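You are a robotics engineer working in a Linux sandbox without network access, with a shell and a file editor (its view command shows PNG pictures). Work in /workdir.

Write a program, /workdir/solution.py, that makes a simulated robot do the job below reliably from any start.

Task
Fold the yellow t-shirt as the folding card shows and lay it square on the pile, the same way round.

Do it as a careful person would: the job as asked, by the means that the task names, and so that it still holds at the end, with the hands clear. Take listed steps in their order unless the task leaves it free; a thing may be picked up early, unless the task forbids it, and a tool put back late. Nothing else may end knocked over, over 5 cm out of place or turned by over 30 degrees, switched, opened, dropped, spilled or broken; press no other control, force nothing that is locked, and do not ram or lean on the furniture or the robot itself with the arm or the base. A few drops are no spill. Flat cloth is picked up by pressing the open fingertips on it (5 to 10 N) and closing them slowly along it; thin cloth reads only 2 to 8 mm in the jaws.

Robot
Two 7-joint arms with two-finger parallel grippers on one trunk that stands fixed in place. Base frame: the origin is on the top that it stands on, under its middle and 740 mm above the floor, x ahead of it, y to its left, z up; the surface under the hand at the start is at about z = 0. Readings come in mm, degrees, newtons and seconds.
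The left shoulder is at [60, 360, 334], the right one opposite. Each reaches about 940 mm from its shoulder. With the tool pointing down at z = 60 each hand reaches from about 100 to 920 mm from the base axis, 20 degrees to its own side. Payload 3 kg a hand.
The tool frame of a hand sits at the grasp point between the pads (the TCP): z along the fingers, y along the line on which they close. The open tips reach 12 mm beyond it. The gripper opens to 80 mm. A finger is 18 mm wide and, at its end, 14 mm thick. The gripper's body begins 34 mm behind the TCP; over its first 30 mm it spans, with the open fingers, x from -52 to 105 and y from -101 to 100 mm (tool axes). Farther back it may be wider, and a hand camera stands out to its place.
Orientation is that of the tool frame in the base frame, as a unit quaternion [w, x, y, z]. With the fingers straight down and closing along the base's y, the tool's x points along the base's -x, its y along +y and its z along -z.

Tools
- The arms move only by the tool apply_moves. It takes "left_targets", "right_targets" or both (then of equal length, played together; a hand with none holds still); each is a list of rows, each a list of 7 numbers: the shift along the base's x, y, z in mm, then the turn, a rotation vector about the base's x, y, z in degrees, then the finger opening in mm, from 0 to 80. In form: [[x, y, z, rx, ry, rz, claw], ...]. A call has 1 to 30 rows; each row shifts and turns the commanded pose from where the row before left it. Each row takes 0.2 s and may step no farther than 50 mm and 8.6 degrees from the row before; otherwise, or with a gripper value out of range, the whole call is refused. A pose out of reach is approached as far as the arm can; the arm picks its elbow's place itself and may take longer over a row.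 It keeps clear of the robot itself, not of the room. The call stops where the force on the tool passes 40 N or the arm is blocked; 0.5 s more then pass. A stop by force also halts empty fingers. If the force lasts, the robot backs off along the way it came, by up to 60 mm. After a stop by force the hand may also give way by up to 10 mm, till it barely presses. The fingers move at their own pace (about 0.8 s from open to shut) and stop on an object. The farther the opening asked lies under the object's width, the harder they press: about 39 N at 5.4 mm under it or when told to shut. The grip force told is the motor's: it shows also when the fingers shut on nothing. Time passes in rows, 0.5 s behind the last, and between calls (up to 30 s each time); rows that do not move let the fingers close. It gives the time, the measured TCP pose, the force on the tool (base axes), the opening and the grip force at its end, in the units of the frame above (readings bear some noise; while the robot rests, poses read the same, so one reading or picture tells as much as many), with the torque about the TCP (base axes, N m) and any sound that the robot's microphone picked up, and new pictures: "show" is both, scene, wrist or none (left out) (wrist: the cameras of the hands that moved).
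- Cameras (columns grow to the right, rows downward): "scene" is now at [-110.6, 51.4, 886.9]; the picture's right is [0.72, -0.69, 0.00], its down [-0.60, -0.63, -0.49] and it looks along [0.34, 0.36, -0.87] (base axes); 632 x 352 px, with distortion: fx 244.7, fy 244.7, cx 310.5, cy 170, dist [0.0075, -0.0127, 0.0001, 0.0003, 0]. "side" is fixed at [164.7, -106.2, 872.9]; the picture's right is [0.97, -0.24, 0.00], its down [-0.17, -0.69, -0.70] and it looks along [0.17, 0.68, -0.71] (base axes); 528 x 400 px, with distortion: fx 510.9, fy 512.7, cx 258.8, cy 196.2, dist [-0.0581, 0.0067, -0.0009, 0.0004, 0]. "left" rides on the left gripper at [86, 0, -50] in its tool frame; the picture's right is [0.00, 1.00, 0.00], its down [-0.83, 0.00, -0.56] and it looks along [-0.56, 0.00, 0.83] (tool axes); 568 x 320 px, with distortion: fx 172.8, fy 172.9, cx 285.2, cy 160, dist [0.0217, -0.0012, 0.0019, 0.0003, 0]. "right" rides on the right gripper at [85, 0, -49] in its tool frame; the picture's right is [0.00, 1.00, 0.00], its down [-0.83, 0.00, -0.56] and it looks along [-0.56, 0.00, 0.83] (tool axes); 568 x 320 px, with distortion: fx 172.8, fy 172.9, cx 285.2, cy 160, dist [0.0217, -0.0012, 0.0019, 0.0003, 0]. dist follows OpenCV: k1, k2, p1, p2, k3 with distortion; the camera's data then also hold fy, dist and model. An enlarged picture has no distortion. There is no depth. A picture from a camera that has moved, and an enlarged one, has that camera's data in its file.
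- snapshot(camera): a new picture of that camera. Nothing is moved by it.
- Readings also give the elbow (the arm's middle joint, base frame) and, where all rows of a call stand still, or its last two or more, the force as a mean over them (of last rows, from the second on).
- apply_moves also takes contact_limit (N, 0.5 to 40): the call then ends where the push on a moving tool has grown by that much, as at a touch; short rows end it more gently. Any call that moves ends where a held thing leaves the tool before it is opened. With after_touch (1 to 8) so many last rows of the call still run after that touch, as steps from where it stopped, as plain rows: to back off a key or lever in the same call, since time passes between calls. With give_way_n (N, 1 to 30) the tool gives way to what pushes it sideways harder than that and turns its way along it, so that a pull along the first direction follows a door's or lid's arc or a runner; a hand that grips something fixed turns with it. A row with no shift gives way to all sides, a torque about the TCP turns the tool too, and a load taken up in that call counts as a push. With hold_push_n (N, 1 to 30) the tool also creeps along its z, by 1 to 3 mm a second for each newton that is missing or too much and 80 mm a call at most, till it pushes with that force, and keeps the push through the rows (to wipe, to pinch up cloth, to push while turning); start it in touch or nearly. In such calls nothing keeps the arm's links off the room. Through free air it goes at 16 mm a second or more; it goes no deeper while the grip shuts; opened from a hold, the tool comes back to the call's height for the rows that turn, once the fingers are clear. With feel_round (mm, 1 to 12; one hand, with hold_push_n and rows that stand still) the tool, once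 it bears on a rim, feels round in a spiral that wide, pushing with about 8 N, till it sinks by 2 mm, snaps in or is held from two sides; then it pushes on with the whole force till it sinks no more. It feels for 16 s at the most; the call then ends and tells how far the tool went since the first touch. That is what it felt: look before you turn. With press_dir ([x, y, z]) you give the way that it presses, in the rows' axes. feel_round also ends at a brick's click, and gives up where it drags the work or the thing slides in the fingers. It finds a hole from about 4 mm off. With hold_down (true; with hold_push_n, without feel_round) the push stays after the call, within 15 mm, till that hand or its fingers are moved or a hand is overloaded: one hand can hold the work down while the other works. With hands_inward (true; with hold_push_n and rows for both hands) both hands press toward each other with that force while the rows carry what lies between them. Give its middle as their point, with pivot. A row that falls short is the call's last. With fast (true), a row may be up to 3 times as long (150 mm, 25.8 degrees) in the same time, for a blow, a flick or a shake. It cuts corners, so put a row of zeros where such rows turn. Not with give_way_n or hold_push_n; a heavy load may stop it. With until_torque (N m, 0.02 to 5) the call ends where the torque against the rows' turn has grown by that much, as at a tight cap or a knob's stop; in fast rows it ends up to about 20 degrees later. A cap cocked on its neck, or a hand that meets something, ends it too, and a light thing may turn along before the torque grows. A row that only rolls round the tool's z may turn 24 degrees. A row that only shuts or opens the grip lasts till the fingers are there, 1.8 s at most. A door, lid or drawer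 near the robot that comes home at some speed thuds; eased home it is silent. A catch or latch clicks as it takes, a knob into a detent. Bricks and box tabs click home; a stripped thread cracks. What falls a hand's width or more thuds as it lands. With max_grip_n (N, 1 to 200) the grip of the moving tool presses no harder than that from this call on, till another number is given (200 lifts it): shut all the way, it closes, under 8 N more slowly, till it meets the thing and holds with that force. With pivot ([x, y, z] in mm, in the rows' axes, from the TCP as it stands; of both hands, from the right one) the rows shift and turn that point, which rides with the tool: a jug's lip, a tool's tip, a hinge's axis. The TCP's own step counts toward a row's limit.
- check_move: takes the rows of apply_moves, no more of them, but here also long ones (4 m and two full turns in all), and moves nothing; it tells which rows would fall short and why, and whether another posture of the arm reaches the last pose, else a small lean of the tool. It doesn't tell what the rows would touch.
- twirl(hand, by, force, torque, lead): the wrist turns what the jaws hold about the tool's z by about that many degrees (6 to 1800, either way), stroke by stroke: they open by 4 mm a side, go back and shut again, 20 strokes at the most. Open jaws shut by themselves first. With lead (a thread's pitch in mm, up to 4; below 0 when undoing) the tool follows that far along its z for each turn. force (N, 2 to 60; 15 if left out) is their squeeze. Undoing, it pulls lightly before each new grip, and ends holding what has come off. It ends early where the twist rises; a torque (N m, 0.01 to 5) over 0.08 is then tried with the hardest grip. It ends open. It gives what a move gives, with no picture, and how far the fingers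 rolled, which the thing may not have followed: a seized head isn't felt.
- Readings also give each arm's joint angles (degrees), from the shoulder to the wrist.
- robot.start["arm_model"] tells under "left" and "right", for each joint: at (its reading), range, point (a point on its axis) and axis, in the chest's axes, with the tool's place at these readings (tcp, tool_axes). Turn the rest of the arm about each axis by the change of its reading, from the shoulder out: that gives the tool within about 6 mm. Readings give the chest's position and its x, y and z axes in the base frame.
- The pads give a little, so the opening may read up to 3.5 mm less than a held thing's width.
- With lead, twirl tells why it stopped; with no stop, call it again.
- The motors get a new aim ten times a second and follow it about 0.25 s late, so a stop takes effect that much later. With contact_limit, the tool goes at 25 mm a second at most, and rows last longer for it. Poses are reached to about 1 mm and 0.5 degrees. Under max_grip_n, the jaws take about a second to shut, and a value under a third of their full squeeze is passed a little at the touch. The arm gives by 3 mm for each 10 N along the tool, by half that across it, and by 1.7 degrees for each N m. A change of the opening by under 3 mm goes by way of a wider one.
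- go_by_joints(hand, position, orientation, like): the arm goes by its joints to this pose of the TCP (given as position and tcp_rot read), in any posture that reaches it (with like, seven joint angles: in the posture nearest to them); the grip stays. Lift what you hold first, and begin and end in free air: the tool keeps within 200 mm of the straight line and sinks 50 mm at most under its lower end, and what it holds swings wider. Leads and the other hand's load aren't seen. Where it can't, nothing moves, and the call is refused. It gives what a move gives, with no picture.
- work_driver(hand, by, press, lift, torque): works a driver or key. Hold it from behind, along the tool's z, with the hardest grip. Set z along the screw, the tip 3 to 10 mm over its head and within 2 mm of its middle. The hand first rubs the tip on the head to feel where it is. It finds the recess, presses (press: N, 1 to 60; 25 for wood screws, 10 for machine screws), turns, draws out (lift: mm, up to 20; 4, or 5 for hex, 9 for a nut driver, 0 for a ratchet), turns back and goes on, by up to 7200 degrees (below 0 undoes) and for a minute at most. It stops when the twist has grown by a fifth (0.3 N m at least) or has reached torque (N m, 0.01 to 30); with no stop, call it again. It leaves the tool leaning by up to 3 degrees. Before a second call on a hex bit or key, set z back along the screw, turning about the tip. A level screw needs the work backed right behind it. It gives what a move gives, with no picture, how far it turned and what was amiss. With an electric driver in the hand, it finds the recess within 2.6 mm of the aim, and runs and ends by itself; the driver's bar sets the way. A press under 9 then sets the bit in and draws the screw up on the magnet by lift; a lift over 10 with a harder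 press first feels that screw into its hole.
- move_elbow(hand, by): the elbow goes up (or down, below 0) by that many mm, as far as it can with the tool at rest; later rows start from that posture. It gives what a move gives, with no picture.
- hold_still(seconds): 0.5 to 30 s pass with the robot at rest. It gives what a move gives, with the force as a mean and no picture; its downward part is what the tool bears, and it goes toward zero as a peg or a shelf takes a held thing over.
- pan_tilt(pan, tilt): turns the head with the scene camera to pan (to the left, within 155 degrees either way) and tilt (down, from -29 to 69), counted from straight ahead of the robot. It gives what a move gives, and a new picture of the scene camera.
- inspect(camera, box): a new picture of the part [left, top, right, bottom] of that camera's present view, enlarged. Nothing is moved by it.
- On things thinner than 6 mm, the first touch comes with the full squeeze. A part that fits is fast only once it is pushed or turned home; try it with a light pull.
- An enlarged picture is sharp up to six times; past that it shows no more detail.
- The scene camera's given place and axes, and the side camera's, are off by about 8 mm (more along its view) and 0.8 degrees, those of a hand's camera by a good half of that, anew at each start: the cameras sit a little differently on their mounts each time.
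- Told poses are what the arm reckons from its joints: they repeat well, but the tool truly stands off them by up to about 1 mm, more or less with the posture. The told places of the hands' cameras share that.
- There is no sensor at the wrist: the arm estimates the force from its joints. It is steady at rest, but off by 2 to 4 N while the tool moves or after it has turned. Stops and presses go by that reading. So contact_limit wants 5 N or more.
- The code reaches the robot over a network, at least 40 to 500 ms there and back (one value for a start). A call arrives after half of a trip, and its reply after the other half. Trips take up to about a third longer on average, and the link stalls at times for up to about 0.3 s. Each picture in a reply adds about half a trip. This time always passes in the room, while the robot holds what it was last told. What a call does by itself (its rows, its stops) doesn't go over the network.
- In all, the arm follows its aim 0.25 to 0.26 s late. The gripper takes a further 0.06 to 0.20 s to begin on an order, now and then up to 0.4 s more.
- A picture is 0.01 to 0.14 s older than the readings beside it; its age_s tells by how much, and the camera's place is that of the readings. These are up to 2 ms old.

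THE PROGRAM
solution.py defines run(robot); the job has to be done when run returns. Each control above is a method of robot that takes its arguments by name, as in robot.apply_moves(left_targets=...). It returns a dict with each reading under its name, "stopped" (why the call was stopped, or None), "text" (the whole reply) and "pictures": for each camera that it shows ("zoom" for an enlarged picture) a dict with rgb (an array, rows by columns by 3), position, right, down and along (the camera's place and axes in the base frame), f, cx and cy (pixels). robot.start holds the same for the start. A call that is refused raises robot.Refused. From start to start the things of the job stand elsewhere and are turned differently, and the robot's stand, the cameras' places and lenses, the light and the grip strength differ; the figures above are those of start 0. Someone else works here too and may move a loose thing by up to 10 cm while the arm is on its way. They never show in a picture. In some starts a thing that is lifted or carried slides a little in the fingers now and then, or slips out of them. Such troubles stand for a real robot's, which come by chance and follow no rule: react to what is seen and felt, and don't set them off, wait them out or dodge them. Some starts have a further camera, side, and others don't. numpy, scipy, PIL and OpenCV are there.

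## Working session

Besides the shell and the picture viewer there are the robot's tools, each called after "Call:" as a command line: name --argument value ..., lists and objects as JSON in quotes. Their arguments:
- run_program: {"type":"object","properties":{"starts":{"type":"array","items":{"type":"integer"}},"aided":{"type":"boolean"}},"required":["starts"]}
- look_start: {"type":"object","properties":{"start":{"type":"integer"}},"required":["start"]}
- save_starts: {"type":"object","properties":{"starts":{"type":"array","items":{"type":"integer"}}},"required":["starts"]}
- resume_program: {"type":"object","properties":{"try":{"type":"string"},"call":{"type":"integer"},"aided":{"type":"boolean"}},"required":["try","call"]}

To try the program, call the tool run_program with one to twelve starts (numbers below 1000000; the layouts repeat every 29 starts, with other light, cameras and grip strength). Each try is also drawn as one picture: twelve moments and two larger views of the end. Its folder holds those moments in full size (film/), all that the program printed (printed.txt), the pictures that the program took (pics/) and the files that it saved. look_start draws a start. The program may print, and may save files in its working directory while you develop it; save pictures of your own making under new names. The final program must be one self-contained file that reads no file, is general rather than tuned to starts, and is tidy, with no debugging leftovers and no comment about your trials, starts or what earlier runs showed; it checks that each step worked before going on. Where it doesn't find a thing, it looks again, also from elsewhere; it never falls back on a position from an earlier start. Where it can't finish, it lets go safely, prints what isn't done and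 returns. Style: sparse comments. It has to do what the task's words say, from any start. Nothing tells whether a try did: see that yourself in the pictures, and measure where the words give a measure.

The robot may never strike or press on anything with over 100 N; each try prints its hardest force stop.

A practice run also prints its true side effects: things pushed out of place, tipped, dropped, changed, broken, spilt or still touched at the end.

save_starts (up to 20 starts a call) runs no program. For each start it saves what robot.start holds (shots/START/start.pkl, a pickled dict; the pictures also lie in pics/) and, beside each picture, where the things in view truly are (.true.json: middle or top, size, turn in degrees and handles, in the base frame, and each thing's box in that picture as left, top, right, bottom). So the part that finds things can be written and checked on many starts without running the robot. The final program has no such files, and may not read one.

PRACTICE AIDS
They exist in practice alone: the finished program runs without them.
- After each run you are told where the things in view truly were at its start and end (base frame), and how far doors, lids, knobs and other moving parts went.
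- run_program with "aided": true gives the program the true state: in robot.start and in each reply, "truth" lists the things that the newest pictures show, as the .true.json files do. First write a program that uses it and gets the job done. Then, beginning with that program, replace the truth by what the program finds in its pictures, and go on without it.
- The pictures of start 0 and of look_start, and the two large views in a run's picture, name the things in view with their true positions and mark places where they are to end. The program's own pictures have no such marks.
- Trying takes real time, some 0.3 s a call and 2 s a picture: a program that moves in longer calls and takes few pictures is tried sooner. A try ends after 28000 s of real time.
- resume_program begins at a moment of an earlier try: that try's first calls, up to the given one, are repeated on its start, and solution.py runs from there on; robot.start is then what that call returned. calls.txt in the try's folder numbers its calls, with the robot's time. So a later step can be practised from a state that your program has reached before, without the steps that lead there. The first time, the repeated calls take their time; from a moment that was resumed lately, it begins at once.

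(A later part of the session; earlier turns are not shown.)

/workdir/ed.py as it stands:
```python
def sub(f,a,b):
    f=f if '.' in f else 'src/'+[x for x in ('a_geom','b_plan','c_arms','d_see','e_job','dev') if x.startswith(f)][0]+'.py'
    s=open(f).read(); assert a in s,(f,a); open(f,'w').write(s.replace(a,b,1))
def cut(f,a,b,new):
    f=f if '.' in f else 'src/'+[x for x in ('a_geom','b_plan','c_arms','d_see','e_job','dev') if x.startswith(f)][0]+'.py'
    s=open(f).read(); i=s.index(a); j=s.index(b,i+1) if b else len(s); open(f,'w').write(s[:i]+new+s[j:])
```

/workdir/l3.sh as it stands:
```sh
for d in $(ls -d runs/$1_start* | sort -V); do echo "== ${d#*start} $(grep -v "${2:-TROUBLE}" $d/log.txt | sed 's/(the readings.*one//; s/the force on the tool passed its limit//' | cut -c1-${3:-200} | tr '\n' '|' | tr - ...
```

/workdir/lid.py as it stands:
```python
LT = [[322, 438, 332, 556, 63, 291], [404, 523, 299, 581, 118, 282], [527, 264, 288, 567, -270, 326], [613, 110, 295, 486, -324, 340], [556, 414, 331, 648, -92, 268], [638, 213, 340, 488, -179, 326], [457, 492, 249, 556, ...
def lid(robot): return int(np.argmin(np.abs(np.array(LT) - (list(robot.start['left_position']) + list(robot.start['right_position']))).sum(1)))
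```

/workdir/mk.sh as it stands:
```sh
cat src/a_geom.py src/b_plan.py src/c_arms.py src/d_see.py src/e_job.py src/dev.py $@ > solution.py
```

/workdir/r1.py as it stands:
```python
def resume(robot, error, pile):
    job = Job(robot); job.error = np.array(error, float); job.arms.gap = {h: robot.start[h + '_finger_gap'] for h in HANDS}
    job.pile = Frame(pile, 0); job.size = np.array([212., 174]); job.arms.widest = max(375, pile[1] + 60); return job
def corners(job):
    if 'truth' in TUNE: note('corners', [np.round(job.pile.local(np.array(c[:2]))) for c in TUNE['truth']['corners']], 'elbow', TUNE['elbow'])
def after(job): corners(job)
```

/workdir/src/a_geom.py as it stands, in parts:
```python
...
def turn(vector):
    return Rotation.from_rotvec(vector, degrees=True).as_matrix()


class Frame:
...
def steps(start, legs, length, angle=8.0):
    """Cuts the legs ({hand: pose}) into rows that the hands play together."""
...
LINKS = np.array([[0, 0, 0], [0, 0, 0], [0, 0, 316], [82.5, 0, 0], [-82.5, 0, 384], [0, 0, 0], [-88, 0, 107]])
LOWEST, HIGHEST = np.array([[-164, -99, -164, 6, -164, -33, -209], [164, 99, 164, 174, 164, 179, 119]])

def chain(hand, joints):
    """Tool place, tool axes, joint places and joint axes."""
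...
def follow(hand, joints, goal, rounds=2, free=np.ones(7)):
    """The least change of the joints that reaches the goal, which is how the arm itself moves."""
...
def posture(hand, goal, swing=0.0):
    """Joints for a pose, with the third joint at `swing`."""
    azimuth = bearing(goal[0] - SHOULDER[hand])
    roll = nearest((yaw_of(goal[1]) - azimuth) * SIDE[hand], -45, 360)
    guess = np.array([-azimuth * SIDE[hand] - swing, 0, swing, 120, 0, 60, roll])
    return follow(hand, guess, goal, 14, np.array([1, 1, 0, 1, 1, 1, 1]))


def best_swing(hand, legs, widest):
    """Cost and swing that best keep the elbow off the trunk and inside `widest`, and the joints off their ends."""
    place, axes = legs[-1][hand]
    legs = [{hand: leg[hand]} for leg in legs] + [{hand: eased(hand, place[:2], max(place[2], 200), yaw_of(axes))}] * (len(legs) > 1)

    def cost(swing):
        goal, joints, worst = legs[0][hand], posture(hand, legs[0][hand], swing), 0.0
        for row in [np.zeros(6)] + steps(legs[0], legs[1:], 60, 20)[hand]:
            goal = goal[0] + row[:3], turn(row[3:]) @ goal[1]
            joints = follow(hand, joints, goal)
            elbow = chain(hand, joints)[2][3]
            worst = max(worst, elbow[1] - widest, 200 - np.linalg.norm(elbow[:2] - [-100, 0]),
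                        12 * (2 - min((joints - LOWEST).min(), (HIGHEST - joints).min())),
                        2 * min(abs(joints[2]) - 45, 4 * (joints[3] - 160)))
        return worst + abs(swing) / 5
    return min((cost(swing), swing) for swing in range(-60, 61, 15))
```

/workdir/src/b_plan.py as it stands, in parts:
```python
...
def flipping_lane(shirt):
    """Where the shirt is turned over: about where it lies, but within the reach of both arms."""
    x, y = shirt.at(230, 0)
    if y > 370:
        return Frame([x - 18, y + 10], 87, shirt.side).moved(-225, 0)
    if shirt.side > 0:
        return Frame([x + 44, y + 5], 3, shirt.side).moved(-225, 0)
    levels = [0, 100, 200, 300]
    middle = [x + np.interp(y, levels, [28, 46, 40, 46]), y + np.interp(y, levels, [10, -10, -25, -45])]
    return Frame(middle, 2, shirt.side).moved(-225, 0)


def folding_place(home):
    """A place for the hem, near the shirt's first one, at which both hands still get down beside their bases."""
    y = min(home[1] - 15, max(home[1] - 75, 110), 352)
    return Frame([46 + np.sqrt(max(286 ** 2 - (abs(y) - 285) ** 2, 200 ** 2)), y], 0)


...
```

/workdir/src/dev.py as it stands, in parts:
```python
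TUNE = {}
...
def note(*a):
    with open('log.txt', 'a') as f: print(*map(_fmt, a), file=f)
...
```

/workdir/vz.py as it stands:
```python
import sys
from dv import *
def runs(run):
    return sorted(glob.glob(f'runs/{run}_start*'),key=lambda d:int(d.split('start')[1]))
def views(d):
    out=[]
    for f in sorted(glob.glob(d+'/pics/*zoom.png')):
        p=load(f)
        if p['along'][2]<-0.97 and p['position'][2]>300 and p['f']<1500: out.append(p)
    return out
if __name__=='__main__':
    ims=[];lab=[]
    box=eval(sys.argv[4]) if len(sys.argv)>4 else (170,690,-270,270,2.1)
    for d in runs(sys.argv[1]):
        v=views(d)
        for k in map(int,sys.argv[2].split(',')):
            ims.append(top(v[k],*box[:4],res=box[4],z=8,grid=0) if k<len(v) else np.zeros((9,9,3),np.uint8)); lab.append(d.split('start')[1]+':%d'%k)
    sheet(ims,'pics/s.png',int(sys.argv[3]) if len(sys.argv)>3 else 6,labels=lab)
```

```bash
cd /workdir && python - <<'E'
from ed import *
cut('a',"    def cost(swing):","    return min((cost","""    def cost(swing):
        goal, track = legs[0][hand], [posture(hand, legs[0][hand], swing)]
        for row in steps(legs[0], legs[1:], 45, 20)[hand]:
            goal = goal[0] + row[:3], turn(row[3:]) @ goal[1]
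            track.append(follow(hand, track[-1], goal))
        track, elbows = np.array(track), np.array([chain(hand, joints)[2][3] for joints in track])
        faults = (elbows[:, 1] - widest, 200 - np.linalg.norm(elbows[:, :2] - [-100, 0], axis=1),
                  12 * (3 - np.minimum(track - LOWEST, HIGHEST - track)), 2 * np.minimum(np.abs(track[:, 2]) - 45, 4 * (track[:, 3] - 160)))
        return max(0, *map(np.max, faults)) + abs(swing) / 5 + np.ptp(track[:, 4]) / 10
""")
sub('a',"[164, 99, 164, 174, 164, 179, 119]","[164, 99, 164, 176, 164, 179, 119]")
E
(seq 0 28 | xargs -n1 -P2 python mock.py) 2>&1 | sort -n | cut -c1-230 | sed "s/'stackl': 9//; s/{}//"
```

```text
0 [  0. 450.] a 132 back 105 {'turnr': 11, } hem arms=7 rleaf=-8 | turn rleafJ=9
1 [  0. 300.] a 106 back 63 {'turnr': 9, } flip armsJ=13 arms=8 | side lleaf=0 rfan=2 | turn rleafJ=5 rfrontJ=-2 rleaf=8
2 [0. 0.] a 140 back 0  hem lcard=11 | turn lcard=8 | stack lwall=-5 | smooth lwallJ=11 lwall=10
3 [   0. -100.] a 96 back 0  flip lwallJ=-4 lpole=-7 rcard=3 | side lwallJ=4 lpile=11 rcard=2 | hem arms=0 lfront=13 rfront=13 | turn lfrontJ=10 rfrontJ=10 lfront=10 rfront=10
4 [  0. 100.] a 103 back 0  side lleaf=1 | hem arms=-5
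5 [0. 0.] a 124 back 0  
6 [  0. 200.] a 130 back 21  flip rpole=14 | side lleaf=6 | hem arms=2 | turn rleafJ=5 rleaf=9
7 [-50. 450.] a 132 back 105 {'turnr': 11, } flip rfan=11 | side rleafJ=6 rleaf=8 | hemS clothfront=-16 | hem arms=6 rfrontJ=-16 rleaf=-19 | turn rleafJ=8 rfrontJ=7 rfan=13 rleaf=8
8 [0. 0.] a 100 back 0  
9 [  0. 300.] a 120 back 63 {'turnr': 9, } flip armsJ=13 arms=8 | side lleaf=0 rfan=2 | turn rleafJ=5 rfrontJ=-2 rleaf=8
10 [0. 0.] a 133 back 0  turn lcard=13
11 [0. 0.] a 126 back 0  
12 [0. 0.] a 135 back 0  stack lwall=-16
13 [0. 0.] a 119 back 0  
14 [  0. 200.] a 127 back 21  flip rpole=14 | side lleaf=6 | hem arms=2 | turn rleafJ=5 rleaf=9
15 [0. 0.] a 96 back 0  
16 [0. 0.] a 105 back 0  
17 [   0. -100.] a 90 back 0  flip lwallJ=-4 lpole=-7 | side lwallJ=4 lpile=13 rcard=-4 | hem arms=0 lfront=13 rfront=13 | turn lfrontJ=10 rfrontJ=10 lfront=10 rfront=10
18 [  0. 200.] a 131 back 21  flip rpole=14 | side lleaf=6 | hem arms=2 | turn rleafJ=5 rleaf=9
19 [  0. 200.] a 132 back 21  flip rpole=14 | side lleaf=6 | hem arms=2 | turn rleafJ=5 rleaf=9
20 [  0. 200.] a 138 back 21  flip rpole=14 | side lleaf=6 | hem arms=2 | turn rleafJ=5 rleaf=9
21 [  0. 300.] a 140 back 63 {'turnr': 9, } flip armsJ=13 arms=8 | side lleaf=0 rfan=2 | turn rleafJ=5 rfrontJ=-2 rleaf=8
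22 [0. 0.] a 100 back 0  
23 [0. 0.] a 104 back 0  stack lwall=7
24 [0. 0.] a 126 back 0  smooth lwall=-9
25 [  0. 100.] a 140 back 0  side lleaf=1 | hem arms=-5 | stack lwall=4
26 [   0. -100.] a 90 back 0  flip lwallJ=-4 lpole=-7 rcard=7 | side lwallJ=4 rcard=-17 | hem arms=0 lfront=13 rfront=13 | turn lfrontJ=10 rfrontJ=10 lfront=10 rfront=10 | stack lwallJ=13 lwall=13
27 [  0. 200.] a 137 back 0  flip rfan=13 | side lleaf=-10 rfan=2 | hem arms=-0 rleafJ=10 rleaf=2 | turn lfrontJ=13 rleafJ=-12 rfrontJ=11 lfront=13 rleaf=-8 rfront=13
28 [  0. 200.] a 140 back 21  flip rpole=14 | side lleaf=6 | hem arms=2 | turn rleafJ=5 rleaf=9
```

```bash
cd /workdir && sed -i 's/\[x + 44, y + 5\]/[x + 32, y + 5]/; s/max(home\[1\] - 75, 110)/max(home[1] - 75, 122)/' src/b_plan.py && cat > v1.py <<'E'
V = {0: 0, 7: 1, 1: 0, 21: 1, 18: 0, 27: 1, 25: 0, 26: 1, 3: 0, 12: 1, 8: 0, 15: 1}
def setup(job):
    TUNE['smooth'] = [(63, 30), (69, 24)][V[lid(job.robot)]]; note('tune', TUNE['smooth'])
E
sh mk.sh r1.py lid.py v1.py
```

```text
(no output)
```

Call:
run_program --starts '[0,7,1,21,18,27,25,26,3,12,8,15]' --aided true

```text
start 0: the program ran to its end; ended at 126 s after 49 calls; force stops 0; side effects: none; picture: runs/052_start0/film.png
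truly, at the start (base frame, mm): yellow t-shirt middle [436.0, 451.0, 2.0], its own corners (two of the hem, then the upper outer ends) [[193.0, 600.0, 2.0], [217.0, 268.0, 2.0], [568.0, 207.0, 3.0], [533.0, 710.0, 3.0]], the middle of its top edge [638.0, 465.0, 2.0], 100% lying open; leaflet middle [689.0, -50.0, 133.0], turned -90.0 degrees; black thumb nut middle [436.0, -46.0, 70.0], turned -90.0 degrees; small wire guard middle [350.0, 40.0, 77.0], turned -90.0 degrees; spinner nut middle [350.0, 40.0, 61.0], turned -90.0 degrees; cracked propeller middle [350.0, 40.0, 40.0], turned -70.0 degrees; exhaust fan middle [350.0, 40.0, 37.0], turned -90.0 degrees; black thumb nut middle [264.0, 126.0, 70.0], turned -90.0 degrees; scrap tray middle [472.0, -200.0, 13.0], turned -90.0 degrees
truly, at the end (base frame, mm): yellow t-shirt middle [547.0, 358.0, 8.0], its own corners (two of the hem, then the upper outer ends) [[342.0, 292.0, 13.0], [328.0, 366.0, 9.0], [660.0, 360.0, 5.0], [631.0, 388.0, 29.0]], the middle of its top edge [735.0, 395.0, 2.0], 53% lying open; black thumb nut middle [264.0, 126.0, 70.0], turned -90.0 degrees; cracked propeller middle [350.0, 40.0, 40.0], turned -70.0 degrees; exhaust fan middle [350.0, 40.0, 37.0], turned -90.0 degrees; spinner nut middle [350.0, 40.0, 61.0], turned -90.0 degrees; small wire guard middle [350.0, 40.0, 77.0], turned -90.0 degrees; black thumb nut middle [436.0, -46.0, 70.0], turned -90.0 degrees; folded red t-shirt middle [275.0, 783.0, 31.0], turned -83.0 degrees; folded blue t-shirt middle [287.0, 792.0, 10.0], turned -85.0 degrees
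Not done: a pose is out of reach

start 7: the program ran to its end; ended at 128 s after 49 calls; force stops 0; side effects: none; picture: runs/052_start7/film.png
truly, at the start (base frame, mm): yellow t-shirt middle [402.0, 426.0, 2.0], its own corners (two of the hem, then the upper outer ends) [[161.0, 578.0, 2.0], [181.0, 246.0, 2.0], [532.0, 181.0, 3.0], [501.0, 684.0, 3.0]], the middle of its top edge [604.0, 438.0, 2.0], 100% lying open; leaflet middle [639.0, -50.0, 133.0], turned -90.0 degrees; black thumb nut middle [386.0, -46.0, 70.0], turned -90.0 degrees; small wire guard middle [300.0, 40.0, 77.0], turned -90.0 degrees; spinner nut middle [300.0, 40.0, 61.0], turned -90.0 degrees; cracked propeller middle [300.0, 40.0, 40.0], turned -70.0 degrees; exhaust fan middle [300.0, 40.0, 37.0], turned -90.0 degrees; scrap tray middle [422.0, -200.0, 13.0], turned -90.0 degrees; black thumb nut middle [214.0, 126.0, 70.0], turned -90.0 degrees
truly, at the end (base frame, mm): yellow t-shirt middle [546.0, 363.0, 8.0], its own corners (two of the hem, then the upper outer ends) [[333.0, 297.0, 11.0], [332.0, 387.0, 8.0], [661.0, 368.0, 13.0], [624.0, 388.0, 31.0]], the middle of its top edge [735.0, 395.0, 2.0], 52% lying open; black thumb nut middle [214.0, 126.0, 70.0], turned -90.0 degrees; cracked propeller middle [300.0, 40.0, 40.0], turned -70.0 degrees; exhaust fan middle [300.0, 40.0, 37.0], turned -90.0 degrees; spinner nut middle [300.0, 40.0, 61.0], turned -90.0 degrees; small wire guard middle [300.0, 40.0, 77.0], turned -90.0 degrees; black thumb nut middle [386.0, -46.0, 70.0], turned -90.0 degrees; folded red t-shirt middle [273.0, 839.0, 31.0], turned -56.0 degrees; leaflet middle [639.0, -50.0, 133.0], turned -90.0 degrees; folded blue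 t-shirt middle [278.0, 844.0, 10.0], turned -59.0 degrees
Not done: a pose is out of reach

start 1: the program ran to its end; ended at 140 s after 66 calls; force stops 1, the hardest at 40 N; side effects: none; picture: runs/052_start1/film.png
truly, at the start (base frame, mm): yellow t-shirt middle [436.0, 301.0, 2.0], its own corners (two of the hem, then the upper outer ends) [[193.0, 450.0, 2.0], [217.0, 118.0, 2.0], [568.0, 57.0, 3.0], [533.0, 560.0, 3.0]], the middle of its top edge [638.0, 315.0, 2.0], 100% lying open; folded red t-shirt middle [249.0, 595.0, 31.0], turned -64.0 degrees; folded blue t-shirt middle [256.0, 601.0, 10.0], turned -67.0 degrees; small wire guard middle [350.0, -110.0, 77.0], turned -90.0 degrees; leaflet middle [689.0, -200.0, 133.0], turned -90.0 degrees; black thumb nut middle [436.0, -196.0, 70.0], turned -90.0 degrees; cracked propeller middle [350.0, -110.0, 40.0], turned -70.0 degrees; black thumb nut middle [264.0, -24.0, 70.0], turned -90.0 degrees; exhaust fan middle [350.0, -110.0, 37.0], turned -90.0 degrees; folding card middle [657.0, 755.0, 107.0], turned -91.0 degrees
truly, at the end (base frame, mm): yellow t-shirt middle [579.0, 226.0, 12.0], its own corners (two of the hem, then the upper outer ends) [[649.0, 167.0, 12.0], [641.0, 264.0, 22.0], [632.0, 204.0, 5.0], [619.0, 251.0, 29.0]], the middle of its top edge [717.0, 235.0, 2.0], 32% lying open; leaflet middle [689.0, -200.0, 133.0], turned -90.0 degrees; black thumb nut middle [436.0, -196.0, 70.0], turned -90.0 degrees; folding card middle [657.0, 755.0, 107.0], turned -91.0 degrees; small wire guard middle [350.0, -110.0, 77.0], turned -90.0 degrees; spinner nut middle [350.0, -110.0, 61.0], turned -90.0 degrees
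Not done: stopped (right hand): the force on the tool passed its limit at 40 N (the readings are from after the stop); the commanded pose is now the measured one

start 21: the program ran to its end; ended at 247 s after 116 calls; force stops 0; side effects: none; picture: runs/052_start21/film.png
truly, at the start (base frame, mm): yellow t-shirt middle [436.0, 300.0, 2.0], its own corners (two of the hem, then the upper outer ends) [[193.0, 450.0, 2.0], [217.0, 118.0, 2.0], [568.0, 57.0, 3.0], [533.0, 560.0, 3.0]], the middle of its top edge [639.0, 315.0, 2.0], 100% lying open; small wire guard middle [350.0, -110.0, 77.0], turned -90.0 degrees; spinner nut middle [350.0, -110.0, 61.0], turned -90.0 degrees; black thumb nut middle [264.0, -24.0, 70.0], turned -90.0 degrees; folded red t-shirt middle [260.0, 601.0, 31.0], turned -119.0 degrees; black thumb nut middle [436.0, -196.0, 70.0], turned -90.0 degrees; cracked propeller middle [350.0, -110.0, 40.0], turned -70.0 degrees; exhaust fan middle [350.0, -110.0, 37.0], turned -90.0 degrees; folded blue t-shirt middle [268.0, 604.0, 10.0], turned -122.0 degrees; folding card middle [649.0, 738.0, 107.0], turned -94.0 degrees; leaflet middle [689.0, -200.0, 133.0], turned -90.0 degrees
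truly, at the end (base frame, mm): yellow t-shirt middle [249.0, 600.0, 55.0], its own corners (two of the hem, then the upper outer ends) [[271.0, 606.0, 48.0], [266.0, 521.0, 50.0], [331.0, 549.0, 50.0], [270.0, 545.0, 43.0]], the middle of its top edge [357.0, 536.0, 42.0], 31% lying open; folded red t-shirt middle [260.0, 601.0, 31.0], turned -119.0 degrees; folded blue t-shirt middle [268.0, 604.0, 10.0], turned -122.0 degrees; black thumb nut middle [436.0, -196.0, 70.0], turned -90.0 degrees; scrap tray middle [472.0, -350.0, 13.0], turned -90.0 degrees; new propeller middle [270.0, -335.0, 13.0], turned -93.0 degrees

start 18: the program ran to its end; ended at 215 s after 110 calls; force stops 0; side effects: none; picture: runs/052_start18/film.png
truly, at the start (base frame, mm): yellow t-shirt middle [436.0, 201.0, 2.0], its own corners (two of the hem, then the upper outer ends) [[193.0, 350.0, 2.0], [217.0, 18.0, 2.0], [568.0, -43.0, 3.0], [533.0, 460.0, 3.0]], the middle of its top edge [638.0, 215.0, 2.0], 100% lying open; folded red t-shirt middle [258.0, 563.0, 31.0], turned -89.0 degrees; folded blue t-shirt middle [268.0, 566.0, 10.0], turned -92.0 degrees; folding card middle [657.0, 605.0, 107.0], turned -86.0 degrees; small wire guard middle [350.0, -210.0, 77.0], turned -90.0 degrees; black thumb nut middle [264.0, -124.0, 70.0], turned -90.0 degrees; cracked propeller middle [350.0, -210.0, 40.0], turned -70.0 degrees; exhaust fan middle [350.0, -210.0, 37.0], turned -90.0 degrees; black thumb nut middle [436.0, -296.0, 70.0], turned -90.0 degrees; leaflet middle [689.0, -300.0, 133.0], turned -90.0 degrees
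truly, at the end (base frame, mm): yellow t-shirt middle [254.0, 568.0, 53.0], its own corners (two of the hem, then the upper outer ends) [[328.0, 615.0, 49.0], [345.0, 525.0, 45.0], [280.0, 609.0, 56.0], [283.0, 544.0, 47.0]], the middle of its top edge [363.0, 587.0, 43.0], 29% lying open; black thumb nut middle [436.0, -296.0, 70.0], turned -90.0 degrees; folded red t-shirt middle [258.0, 563.0, 31.0], turned -89.0 degrees; folded blue t-shirt middle [268.0, 566.0, 10.0], turned -92.0 degrees; small wire guard middle [350.0, -210.0, 77.0], turned -90.0 degrees; scrap tray middle [472.0, -450.0, 13.0], turned -90.0 degrees; spinner nut middle [350.0, -210.0, 61.0], turned -90.0 degrees; new propeller middle [270.0, -435.0, 13.0], turned -93.0 degrees; cracked propeller middle [350.0, -210.0, 40.0], turned -70.0 degrees; exhaust fan middle [350.0, -210.0, 37.0], turned -90.0 degrees; leaflet middle [689.0, -300.0, 133.0], turned -90.0 degrees

start 27: the program ran to its end; ended at 223 s after 109 calls; force stops 0; side effects: none; picture: runs/052_start27/film.png
truly, at the start (base frame, mm): yellow t-shirt middle [452.0, 175.0, 2.0], its own corners (two of the hem, then the upper outer ends) [[210.0, 326.0, 2.0], [232.0, -6.0, 2.0], [584.0, -68.0, 3.0], [549.0, 435.0, 3.0]], the middle of its top edge [654.0, 189.0, 2.0], 100% lying open; folding card middle [630.0, 644.0, 107.0], turned -99.0 degrees; folded red t-shirt middle [263.0, 511.0, 31.0], turned -95.0 degrees; folded blue t-shirt middle [273.0, 510.0, 10.0], turned -97.0 degrees; small wire guard middle [350.0, -210.0, 77.0], turned -90.0 degrees; cracked propeller middle [350.0, -210.0, 40.0], turned -70.0 degrees; exhaust fan middle [350.0, -210.0, 37.0], turned -90.0 degrees;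 black thumb nut middle [436.0, -296.0, 70.0], turned -90.0 degrees
truly, at the end (base frame, mm): yellow t-shirt middle [248.0, 512.0, 53.0], its own corners (two of the hem, then the upper outer ends) [[330.0, 537.0, 50.0], [304.0, 483.0, 48.0], [280.0, 531.0, 68.0], [280.0, 472.0, 49.0]], the middle of its top edge [354.0, 494.0, 43.0], 29% lying open; black thumb nut middle [436.0, -296.0, 70.0], turned -90.0 degrees; folded red t-shirt middle [263.0, 511.0, 31.0], turned -95.0 degrees; folded blue t-shirt middle [273.0, 510.0, 10.0], turned -97.0 degrees; small wire guard middle [350.0, -210.0, 77.0], turned -90.0 degrees; scrap tray middle [472.0, -450.0, 13.0], turned -90.0 degrees; spinner nut middle [350.0, -210.0, 61.0], turned -90.0 degrees; new propeller middle [270.0, -435.0, 13.0], turned -93.0 degrees; cracked propeller middle [350.0, -210.0, 40.0], turned -70.0 degrees; exhaust fan middle [350.0, -210.0, 37.0], turned -90.0 degrees; leaflet middle [689.0, -300.0, 133.0], turned -90.0 degrees

start 25: the program ran to its end; ended at 236 s after 107 calls; force stops 0; side effects: none; picture: runs/052_start25/film.png
truly, at the start (base frame, mm): yellow t-shirt middle [436.0, 100.0, 2.0], its own corners (two of the hem, then the upper outer ends) [[193.0, 250.0, 2.0], [217.0, -82.0, 2.0], [568.0, -143.0, 3.0], [533.0, 360.0, 3.0]], the middle of its top edge [639.0, 115.0, 2.0], 100% lying open; folding card middle [586.0, 550.0, 107.0], turned -91.0 degrees; folded red t-shirt middle [298.0, 484.0, 31.0], turned -116.0 degrees; folded blue t-shirt middle [307.0, 488.0, 10.0], turned -119.0 degrees; small wire guard middle [350.0, -310.0, 77.0], turned -90.0 degrees; spinner nut middle [350.0, -310.0, 61.0], turned -90.0 degrees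; black thumb nut middle [264.0, -224.0, 70.0], turned -90.0 degrees; cracked propeller middle [350.0, -310.0, 40.0], turned -70.0 degrees; leaflet middle [689.0, -400.0, 133.0], turned -90.0 degrees; black thumb nut middle [436.0, -396.0, 70.0], turned -90.0 degrees; exhaust fan middle [350.0, -310.0, 37.0], turned -90.0 degrees
truly, at the end (base frame, mm): yellow t-shirt middle [297.0, 486.0, 52.0], its own corners (two of the hem, then the upper outer ends) [[402.0, 482.0, 51.0], [367.0, 429.0, 48.0], [331.0, 495.0, 65.0], [319.0, 439.0, 49.0]], the middle of its top edge [395.0, 440.0, 45.0], 28% lying open; black thumb nut middle [436.0, -396.0, 70.0], turned -90.0 degrees; small wire guard middle [350.0, -310.0, 77.0], turned -90.0 degrees; spinner nut middle [350.0, -310.0, 61.0], turned -90.0 degrees; folded red t-shirt middle [298.0, 484.0, 31.0], turned -116.0 degrees; cracked propeller middle [350.0, -310.0, 40.0], turned -70.0 degrees; exhaust fan middle [350.0, -310.0, 37.0], turned -90.0 degrees; folded blue t-shirt middle [307.0, 488.0, 10.0], turned -119.0 degrees; folding card middle [586.0, 550.0, 107.0], turned -91.0 degrees; black thumb nut middle [264.0, -224.0, 70.0], turned -90.0 degrees; scrap tray middle [472.0, -550.0, 13.0], turned -90.0 degrees; new propeller middle [270.0, -535.0, 13.0], turned -93.0 degrees; leaflet middle [689.0, -400.0, 133.0], turned -90.0 degrees

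start 26: the program ran to its end; ended at 225 s after 106 calls; force stops 0; side effects: none; picture: runs/052_start26/film.png
truly, at the start (base frame, mm): yellow t-shirt middle [436.0, -99.0, 2.0], its own corners (two of the hem, then the upper outer ends) [[193.0, 50.0, 2.0], [217.0, -282.0, 2.0], [568.0, -343.0, 3.0], [533.0, 160.0, 3.0]], the middle of its top edge [639.0, -85.0, 2.0], 100% lying open; black thumb nut middle [436.0, -596.0, 70.0], turned -90.0 degrees; small wire guard middle [350.0, -510.0, 77.0], turned -90.0 degrees; spinner nut middle [350.0, -510.0, 61.0], turned -90.0 degrees; leaflet middle [689.0, -600.0, 133.0], turned -90.0 degrees; folding card middle [638.0, 337.0, 107.0], turned -95.0 degrees; cracked propeller middle [350.0, -510.0, 40.0], turned -70.0 degrees; exhaust fan middle [350.0, -510.0, 37.0], turned -90.0 degrees; black thumb nut middle [264.0, -424.0, 70.0], turned -90.0 degrees; scrap tray middle [472.0, -750.0, 13.0], turned -90.0 degrees
truly, at the end (base frame, mm): yellow t-shirt middle [261.0, 248.0, 54.0], its own corners (two of the hem, then the upper outer ends) [[354.0, 262.0, 50.0], [341.0, 200.0, 53.0], [301.0, 257.0, 46.0], [264.0, 231.0, 66.0]], the middle of its top edge [372.0, 233.0, 43.0], 28% lying open; small wire guard middle [350.0, -510.0, 77.0], turned -90.0 degrees; spinner nut middle [350.0, -510.0, 61.0], turned -90.0 degrees; black thumb nut middle [264.0, -424.0, 70.0], turned -90.0 degrees; black thumb nut middle [436.0, -596.0, 70.0], turned -90.0 degrees; folded red t-shirt middle [284.0, 239.0, 31.0], turned -101.0 degrees; cracked propeller middle [350.0, -510.0, 40.0], turned -70.0 degrees; exhaust fan middle [350.0, -510.0, 37.0], turned -90.0 degrees; folded blue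 t-shirt middle [294.0, 237.0, 10.0], turned -103.0 degrees

start 3: the program ran to its end; ended at 213 s after 109 calls; force stops 1, the hardest at 40 N; side effects: none; picture: runs/052_start3/film.png
truly, at the start (base frame, mm): yellow t-shirt middle [436.0, -100.0, 2.0], its own corners (two of the hem, then the upper outer ends) [[193.0, 50.0, 2.0], [217.0, -282.0, 2.0], [568.0, -343.0, 3.0], [533.0, 160.0, 3.0]], the middle of its top edge [639.0, -85.0, 2.0], 100% lying open; folding card middle [657.0, 332.0, 107.0], turned -94.0 degrees; small wire guard middle [350.0, -510.0, 77.0], turned -90.0 degrees; spinner nut middle [350.0, -510.0, 61.0], turned -90.0 degrees; black thumb nut middle [264.0, -424.0, 70.0], turned -90.0 degrees; cracked propeller middle [350.0, -510.0, 40.0], turned -70.0 degrees; exhaust fan middle [350.0, -510.0, 37.0], turned -90.0 degrees; black thumb nut middle [436.0, -596.0, 70.0], turned -90.0 degrees; leaflet middle [689.0, -600.0, 133.0], turned -90.0 degrees; folded red t-shirt middle [273.0, 223.0, 31.0], turned -96.0 degrees
truly, at the end (base frame, mm): yellow t-shirt middle [247.0, 234.0, 55.0], its own corners (two of the hem, then the upper outer ends) [[330.0, 261.0, 43.0], [319.0, 200.0, 49.0], [298.0, 242.0, 50.0], [272.0, 203.0, 63.0]], the middle of its top edge [359.0, 227.0, 52.0], 26% lying open; small wire guard middle [350.0, -510.0, 77.0], turned -90.0 degrees; spinner nut middle [350.0, -510.0, 61.0], turned -90.0 degrees; black thumb nut middle [264.0, -424.0, 70.0], turned -90.0 degrees; black thumb nut middle [436.0, -596.0, 70.0], turned -90.0 degrees; folded red t-shirt middle [273.0, 223.0, 31.0], turned -96.0 degrees; cracked propeller middle [350.0, -510.0, 40.0], turned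 -70.0 degrees; exhaust fan middle [350.0, -510.0, 37.0], turned -90.0 degrees; folded blue t-shirt middle [283.0, 221.0, 10.0], turned -98.0 degrees

start 12: the program ran to its end; ended at 196 s after 100 calls; force stops 0; side effects: none; picture: runs/052_start12/film.png
truly, at the start (base frame, mm): yellow t-shirt middle [436.0, 0.0, 2.0], its own corners (two of the hem, then the upper outer ends) [[193.0, 150.0, 2.0], [217.0, -182.0, 2.0], [568.0, -243.0, 3.0], [533.0, 260.0, 3.0]], the middle of its top edge [639.0, 15.0, 2.0], 100% lying open; folding card middle [642.0, 457.0, 107.0], turned -88.0 degrees; leaflet middle [689.0, -500.0, 133.0], turned -90.0 degrees; small wire guard middle [350.0, -410.0, 77.0], turned -90.0 degrees; folded red t-shirt middle [342.0, 416.0, 31.0], turned -102.0 degrees; black thumb nut middle [436.0, -496.0, 70.0], turned -90.0 degrees; spinner nut middle [350.0, -410.0, 61.0], turned -90.0 degrees; folded blue t-shirt middle [351.0, 415.0, 10.0], turned -105.0 degrees; cracked propeller middle [350.0, -410.0, 40.0], turned -70.0 degrees; exhaust fan middle [350.0, -410.0, 37.0], turned -90.0 degrees; black thumb nut middle [264.0, -324.0, 70.0], turned -90.0 degrees
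truly, at the end (base frame, mm): yellow t-shirt middle [340.0, 416.0, 53.0], its own corners (two of the hem, then the upper outer ends) [[441.0, 444.0, 51.0], [427.0, 393.0, 54.0], [369.0, 434.0, 65.0], [367.0, 382.0, 51.0]], the middle of its top edge [448.0, 401.0, 45.0], 27% lying open; small wire guard middle [350.0, -410.0, 77.0], turned -90.0 degrees; black thumb nut middle [436.0, -496.0, 70.0], turned -90.0 degrees; spinner nut middle [350.0, -410.0, 61.0], turned -90.0 degrees; cracked propeller middle [350.0, -410.0, 40.0], turned -70.0 degrees; exhaust fan middle [350.0, -410.0, 37.0], turned -90.0 degrees; black thumb nut middle [264.0, -324.0, 70.0], turned -90.0 degrees; folded red t-shirt middle [342.0, 416.0, 31.0], turned -102.0 degrees; folded blue t-shirt middle [351.0, 415.0, 10.0], turned -105.0 degrees; folding card middle [642.0, 457.0, 107.0], turned -88.0 degrees; leaflet middle [689.0, -500.0, 133.0], turned -90.0 degrees

start 8: the program ran to its end; ended at 237 s after 100 calls; force stops 0; side effects: none; picture: runs/052_start8/film.png
truly, at the start (base frame, mm): yellow t-shirt middle [436.0, 0.0, 2.0], its own corners (two of the hem, then the upper outer ends) [[193.0, 150.0, 2.0], [217.0, -182.0, 2.0], [568.0, -243.0, 3.0], [533.0, 260.0, 3.0]], the middle of its top edge [639.0, 15.0, 2.0], 100% lying open; small wire guard middle [350.0, -410.0, 77.0], turned -90.0 degrees; spinner nut middle [350.0, -410.0, 61.0], turned -90.0 degrees; black thumb nut middle [264.0, -324.0, 70.0], turned -90.0 degrees; cracked propeller middle [350.0, -410.0, 40.0], turned -70.0 degrees; exhaust fan middle [350.0, -410.0, 37.0], turned -90.0 degrees; black thumb nut middle [436.0, -496.0, 70.0], turned -90.0 degrees; folded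 red t-shirt middle [422.0, 392.0, 31.0], turned -78.0 degrees; folded blue t-shirt middle [432.0, 404.0, 10.0], turned -81.0 degrees; folding card middle [684.0, 407.0, 107.0], turned -92.0 degrees; leaflet middle [689.0, -500.0, 133.0], turned -90.0 degrees
truly, at the end (base frame, mm): yellow t-shirt middle [417.0, 389.0, 54.0], its own corners (two of the hem, then the upper outer ends) [[485.0, 463.0, 50.0], [511.0, 378.0, 49.0], [413.0, 402.0, 59.0], [461.0, 382.0, 46.0]], the middle of its top edge [525.0, 399.0, 43.0], 28% lying open; small wire guard middle [350.0, -410.0, 77.0], turned -90.0 degrees; black thumb nut middle [436.0, -496.0, 70.0], turned -90.0 degrees; spinner nut middle [350.0, -410.0, 61.0], turned -90.0 degrees; cracked propeller middle [350.0, -410.0, 40.0], turned -70.0 degrees; exhaust fan middle [350.0, -410.0, 37.0], turned -90.0 degrees; black thumb nut middle [264.0, -324.0, 70.0], turned -90.0 degrees; folded red t-shirt middle [422.0, 392.0, 31.0], turned -78.0 degrees; folding card middle [684.0, 407.0, 107.0], turned -92.0 degrees; folded blue t-shirt middle [432.0, 404.0, 10.0], turned -81.0 degrees; leaflet middle [689.0, -500.0, 133.0], turned -90.0 degrees

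start 15: the program ran to its end; ended at 202 s after 99 calls; force stops 0; side effects: none; picture: runs/052_start15/film.png
truly, at the start (base frame, mm): yellow t-shirt middle [436.0, 1.0, 2.0], its own corners (two of the hem, then the upper outer ends) [[193.0, 150.0, 2.0], [217.0, -182.0, 2.0], [568.0, -243.0, 3.0], [533.0, 260.0, 3.0]], the middle of its top edge [639.0, 15.0, 2.0], 100% lying open; folding card middle [682.0, 401.0, 107.0], turned -92.0 degrees; leaflet middle [689.0, -500.0, 133.0], turned -90.0 degrees; folded red t-shirt middle [386.0, 389.0, 31.0], turned -69.0 degrees; folded blue t-shirt middle [394.0, 398.0, 10.0], turned -72.0 degrees; black thumb nut middle [436.0, -496.0, 70.0], turned -90.0 degrees; small wire guard middle [350.0, -410.0, 77.0], turned -90.0 degrees; cracked propeller middle [350.0, -410.0, 40.0], turned -70.0 degrees; exhaust fan middle [350.0, -410.0, 37.0], turned -90.0 degrees
truly, at the end (base frame, mm): yellow t-shirt middle [380.0, 374.0, 54.0], its own corners (two of the hem, then the upper outer ends) [[434.0, 464.0, 47.0], [478.0, 320.0, 32.0], [453.0, 353.0, 53.0], [429.0, 380.0, 45.0]], the middle of its top edge [479.0, 417.0, 43.0], 31% lying open; small wire guard middle [350.0, -410.0, 77.0], turned -90.0 degrees; black thumb nut middle [436.0, -496.0, 70.0], turned -90.0 degrees; cracked propeller middle [350.0, -410.0, 40.0], turned -70.0 degrees; exhaust fan middle [350.0, -410.0, 37.0], turned -90.0 degrees; black thumb nut middle [264.0, -324.0, 70.0], turned -90.0 degrees; folded red t-shirt middle [386.0, 390.0, 31.0], turned -69.0 degrees; folded blue t-shirt middle [394.0, 398.0, 10.0], turned -72.0 degrees; folding card middle [682.0, 401.0, 107.0], turned -92.0 degrees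; leaflet middle [689.0, -500.0, 133.0], turned -90.0 degrees
```

```bash
cd /workdir; sh l3.sh 052 'mount\|spread\|^pile\|top 8.0\|ready\|half\|lower\|^  j' 200; python vs.py 052 all bundle,placed,after 6 250
```

```text
== 0 tune [63 30]|shut [4.6 3.3]|top 29|shut [2.6 3.7]|top 34|strip [408 451] 85 431 192 [[188 192 193 193 191]]|top 33|slid [-2.8 3.8] 6.3 412 189 [[189 193 191 192 189]]|back 105 collar [741 378]|!! [left hand out of reach, approached as far as the arm can: row 5 (row 5: the arm would meet the robot's body; short by 22 mm and 5 degrees)] [[337 412 62] [82 -12.6 -104 168 -38 23 -70]] [[355 |TROUBLE a pose is out of reach|
== 1 tune [63 30]|shut [4.3 4.2]|!! refused right it found no way there; nothing moved [400 -430 400] [69 29 0.1 98 0.4 53 72]|top 31|shut [3 3.7]|top 38|strip [465 267] -0.9 431 183 [[179 182 185 183 184]]|top 37|slid [-3.8 2.9] 0.7 421 183 [[182 183 185 184 183]]|back 58 collar [748 230]|shut [4.4 7.2]|top 42|packet [594 225] 2.8 244 181 [[244 182]]|!! [stopped (right hand): at 40 N ] [[677 342 200] [-10.2 23 12.8 107 -5.5 56 -82]] [[698 -76 330] [24 28 -0.4 79 1 74 -42]]|TROUBLE stopped (right hand): at 40 N |
== 3 tune [63 30]|shut [3.8 3.8]|top 39|shut [3 3.8]|top 40|strip [455 -109] 4.7 430 182 [[176 183 184 184 179]]|top 39|slid [-5.2 0.1] 1.8 423 183 [[177 183 183 184 182]]|back 7.5 collar [697 -109]|shut [4.9 3.8]|top 48|packet [582 -111] 4.1 231 182 [[231 184]]|shut [7 8.1]|top 36|bundle [469 -117] 184 [215 178] [[215 184]]|top 36|top 34|!! [stopped in row 3 (left hand): at 40 N ] [[279 -6.5 18.6] [40 25 12 151 -17.8 -1.9 66]] [[400 -430 399] [-11.1 -39 -0.5 144 -0.2 74 -11.7]]|shut [9.7]|top 95|placed [-9.1 5.1] -3.7 [215 180] [[-120 98] [-86 99]]|corners [[-119 -84] [83 -87] [97 73] [-81 97]] elbow 392|f 12.8 1.3|top 82|after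 [-13.2 8.1] -2.2 [216 183] [[-123 94] [-84 102]]|corners [[-121 -87] [82 -82] [89 80] [-98 101]] elbow 395|
== 7 tune [69 24]|shut [4.3 2.9]|top 35|shut [2.8 3.4]|top 41|strip [377 419] 85 433 190 [[188 193 191 187 186]]|top 39|slid [-6.2 7.5] 5.7 416 193 [[190 194 190 187 186]]|back 105 collar [742 378]|!! [left hand out of reach, approached as far as the arm can: row 5 (row 5: the arm would meet the robot's body; short by 22 mm and 4 degrees)] [[343 423 62] [84 -11.5 -108 168 -38 19.7 -75]] [[34|TROUBLE a pose is out of reach|
== 8 tune [63 30]|shut [3.7 3]|top 34|shut [2.6 3.3]|top 52|strip [448 20] 1.6 430 188 [[189 189 188 186 186]]|back -26 collar [663 26]|shut [3.6 4.6]|top 46|packet [545 18.3] 2.3 237 189 [[237 194]]|shut [7.5 7.6]|top 55|bundle [437 7.8] 183 [198 186] [[198 187]]|top 55|top 36|shut [8.5]|top 85|placed [2.3 -5.2] -1.2 [213 188] [[-106 109] [-100 91]]|corners [[-85 92] [-108 -89] [100 -92] [98 89]] elbow 432|f 4.8 2.1|top 74|after [2.8 -3.7] -1.2 [214 191] [[-106 110] [-100 92]]|corners [[-90 92] [-108 -90] [100 -93] [101 91]] elbow 432|
== 12 tune [69 24]|shut [3.2 3.2]|top 31|shut [3.5 3.8]|top 43|strip [451 23] 0.6 436 186 [[179 189 192 185 182]]|back -19.6 collar [670 25]|shut [4.5 3.5]|top 44|packet [547 22] -0.3 235 189 [[235 190]]|shut [8 8.2]|top 42|bundle [437 21] 179 [210 187] [[210 190]]|top 42|top 36|shut [7.5]|top 75|placed [8.5 -2.6] 3.3 [212 185] [[-97 116] [-101 94]]|corners [[-86 -105] [105 -87] [94 89] [-88 86]] elbow 427|f 0.3 -0.1|top 73|after [6.4 -1.1] 4.8 [212 186] [[-101 116] [-101 97]]|corners [[-87 -106] [105 -87] [92 91] [-99 86]] elbow 427|
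== 15 tune [69 24]|shut [3.2 3.2]|top 30|shut [3.2 3.2]|top 43|strip [448 23] 2.7 428 182 [[173 182 182 181 189]]|back -28 collar [661 33]|shut [3.6 4.4]|top 43|packet [544 27] 3.6 228 184 [[228 185]]|shut [6.8 8.4]|top 52|bundle [437 12.9] 183 [204 174] [[204 181]]|top 52|top 45|shut [8.4]|top 88|placed [-0.1 -14.4] -4.2 [211 203] [[-106 103] [-127 94]]|corners [[-95 89] [-107 -94] [72 -142] [77 98]] elbow 428|f 1.4 0.3|top 81|after [-1.1 -12.4] -3.7 [213 207] [[-107 104] [-127 97]]|corners [[-100 88] [-107 -94] [73 -143] [74 103]] elbow 428|
== 18 tune [63 30]|shut [3.1 2.8]|top 32|shut [3.1 3.5]|top 42|strip [466 193] 2.1 432 188 [[183 188 189 186 188]]|top 40|slid [-4.3 12.1] 4 415 190 [[184 191 189 190 188]]|back 13.5 collar [703 153]|shut [3.5 3.8]|top 45|packet [585 144] 12 230 187 [[230 191]]|shut [4.5 7.3]|top 43|bundle [479 116] 193 [215 189] [[215 191]]|top 43|top 38|shut [7.3]|top 83|placed [7.4 1.3] 6.8 [212 197] [[-99 119] [-101 107]]|corners [[-97 82] [-88 -104] [125 -64] [83 106]] elbow 446|f 5.8 2.3|top 74|after [6.9 2.5] 6.4 [214 199] [[-105 119] [-101 108]]|corners [[-105 82] [-89 -104] [125 -64] [87 104]] elbow 446|
== 21 tune [69 24]|shut [5.1 3]|top 31|shut [3 3.8]|top 43|strip [463 272] -0.9 435 185 [[179 184 189 185 186]]|top 41|slid [-6.6 7.2] 2.5 416 185 [[179 187 188 188 188]]|back 57 collar [744 241]|shut [3.8 4.1]|top 47|packet [597 236] 7.7 256 186 [[256 187]]|top 43|nearer [556 235] 0.5 258 186|shut [5.9 7.8]|top 51|bundle [432 234] 181 [219 175] [[219 188]]|top 51|top 48|shut [8.4]|top 82|placed [10.2 -5.5] -5.7 [251 190] [[-112 129] [-106 96]]|corners [[-89 -93] [126 -110] [121 71] [-98 89]] elbow 459|f 2.1 0.3|top 81|after [5 -5.2] -3.4 [255 189] [[-119 128] [-105 91]]|corners [[-90 -94] [126 -107] [111 81] [-108 93]] elbow 469|
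== 25 tune [63 30]|shut [3.6 3.9]|top 34|shut [3.6 4.2]|top 39|strip [467 104] -0.1 435 187 [[182 188 188 185 185]]|top 38|slid [1.5 7.2] -0.2 427 187 [[186 191 186 185 185]]|back -6.4 collar [684 92]|shut [4.5 4.2]|top 42|packet [567 86] 0.6 228 193 [[228 194]]|shut [6.6 8.1]|top 33|bundle [457 82] 179 [208 193] [[208 193]]|top 33|top 30|shut [6.9]|top 72|placed [7.7 -0.9] 0.9 [211 190] [[-98 113] [-97 96]]|corners [[-95 -98] [105 -90] [99 97] [-87 89]] elbow 422|f 5.2 1.6|top 72|after [7.2 -1.2] 1.5 [212 190] [[-99 113] [-97 96]]|corners [[-95 -98] [105 -90] [99 97] [-91 90]] elbow 429|
== 26 tune [69 24]|shut [3 3]|top 34|shut [3 3.4]|top 49|strip [455 -113] 5.5 433 187 [[180 188 193 186 184]]|top 47|slid [-5.1 2] 1.4 425 188 [[181 190 195 187 184]]|back 10.1 collar [699 -107]|shut [4.2 4.9]|top 48|packet [583 -110] 3.7 232 186 [[232 188]]|shut [6.8 8]|top 38|bundle [471 -118] 187 [216 187] [[216 190]]|top 38|top 35|shut [6.5]|top 90|placed [-6.5 0.2] -3.9 [215 189] [[-117 100] [-94 103]]|corners [[-116 -92] [86 -93] [94 81] [-95 105]] elbow 396|f -0.1 0.5|top 79|after [-10 2.5] -2.7 [214 190] [[-119 97] [-92 106]]|corners [[-117 -93] [84 -86] [90 84] [-105 104]] elbow 396|
== 27 tune [69 24]|shut [3.8 3]|top 31|!! refused right it found no way there; nothing moved [276 -14 200] [-10.9 -39 -0.5 144 -0.4 74 -11.2]|shut [4.3 3.5]|top 41|strip [476 169] -0.6 435 185 [[182 185 189 183 185]]|top 39|slid [-3.9 6.9] 0.6 426 183 [[183 186 185 185 185]]|back 4.8 collar [708 131]|shut [3.8 3.8]|top 42|packet [586 132] 5.4 238 184 [[238 189]]|shut [7 9.7]|top 38|bundle [467 117] 184 [220 185] [[220 187]]|top 38|top 33|shut [7.3]|top 75|placed [-2 -4.9] -1.9 [218 192] [[-112 106] [-102 95]]|corners [[-105 -96] [99 -86] [94 87] [-90 98]] elbow 433|f 1.6 1|top 74|after [-2.6 -3.2]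 -1 [218 195] [[-112 106] [-102 95]]|corners [[-105 -96] [99 -87] [95 87] [-98 96]] elbow 433|
```

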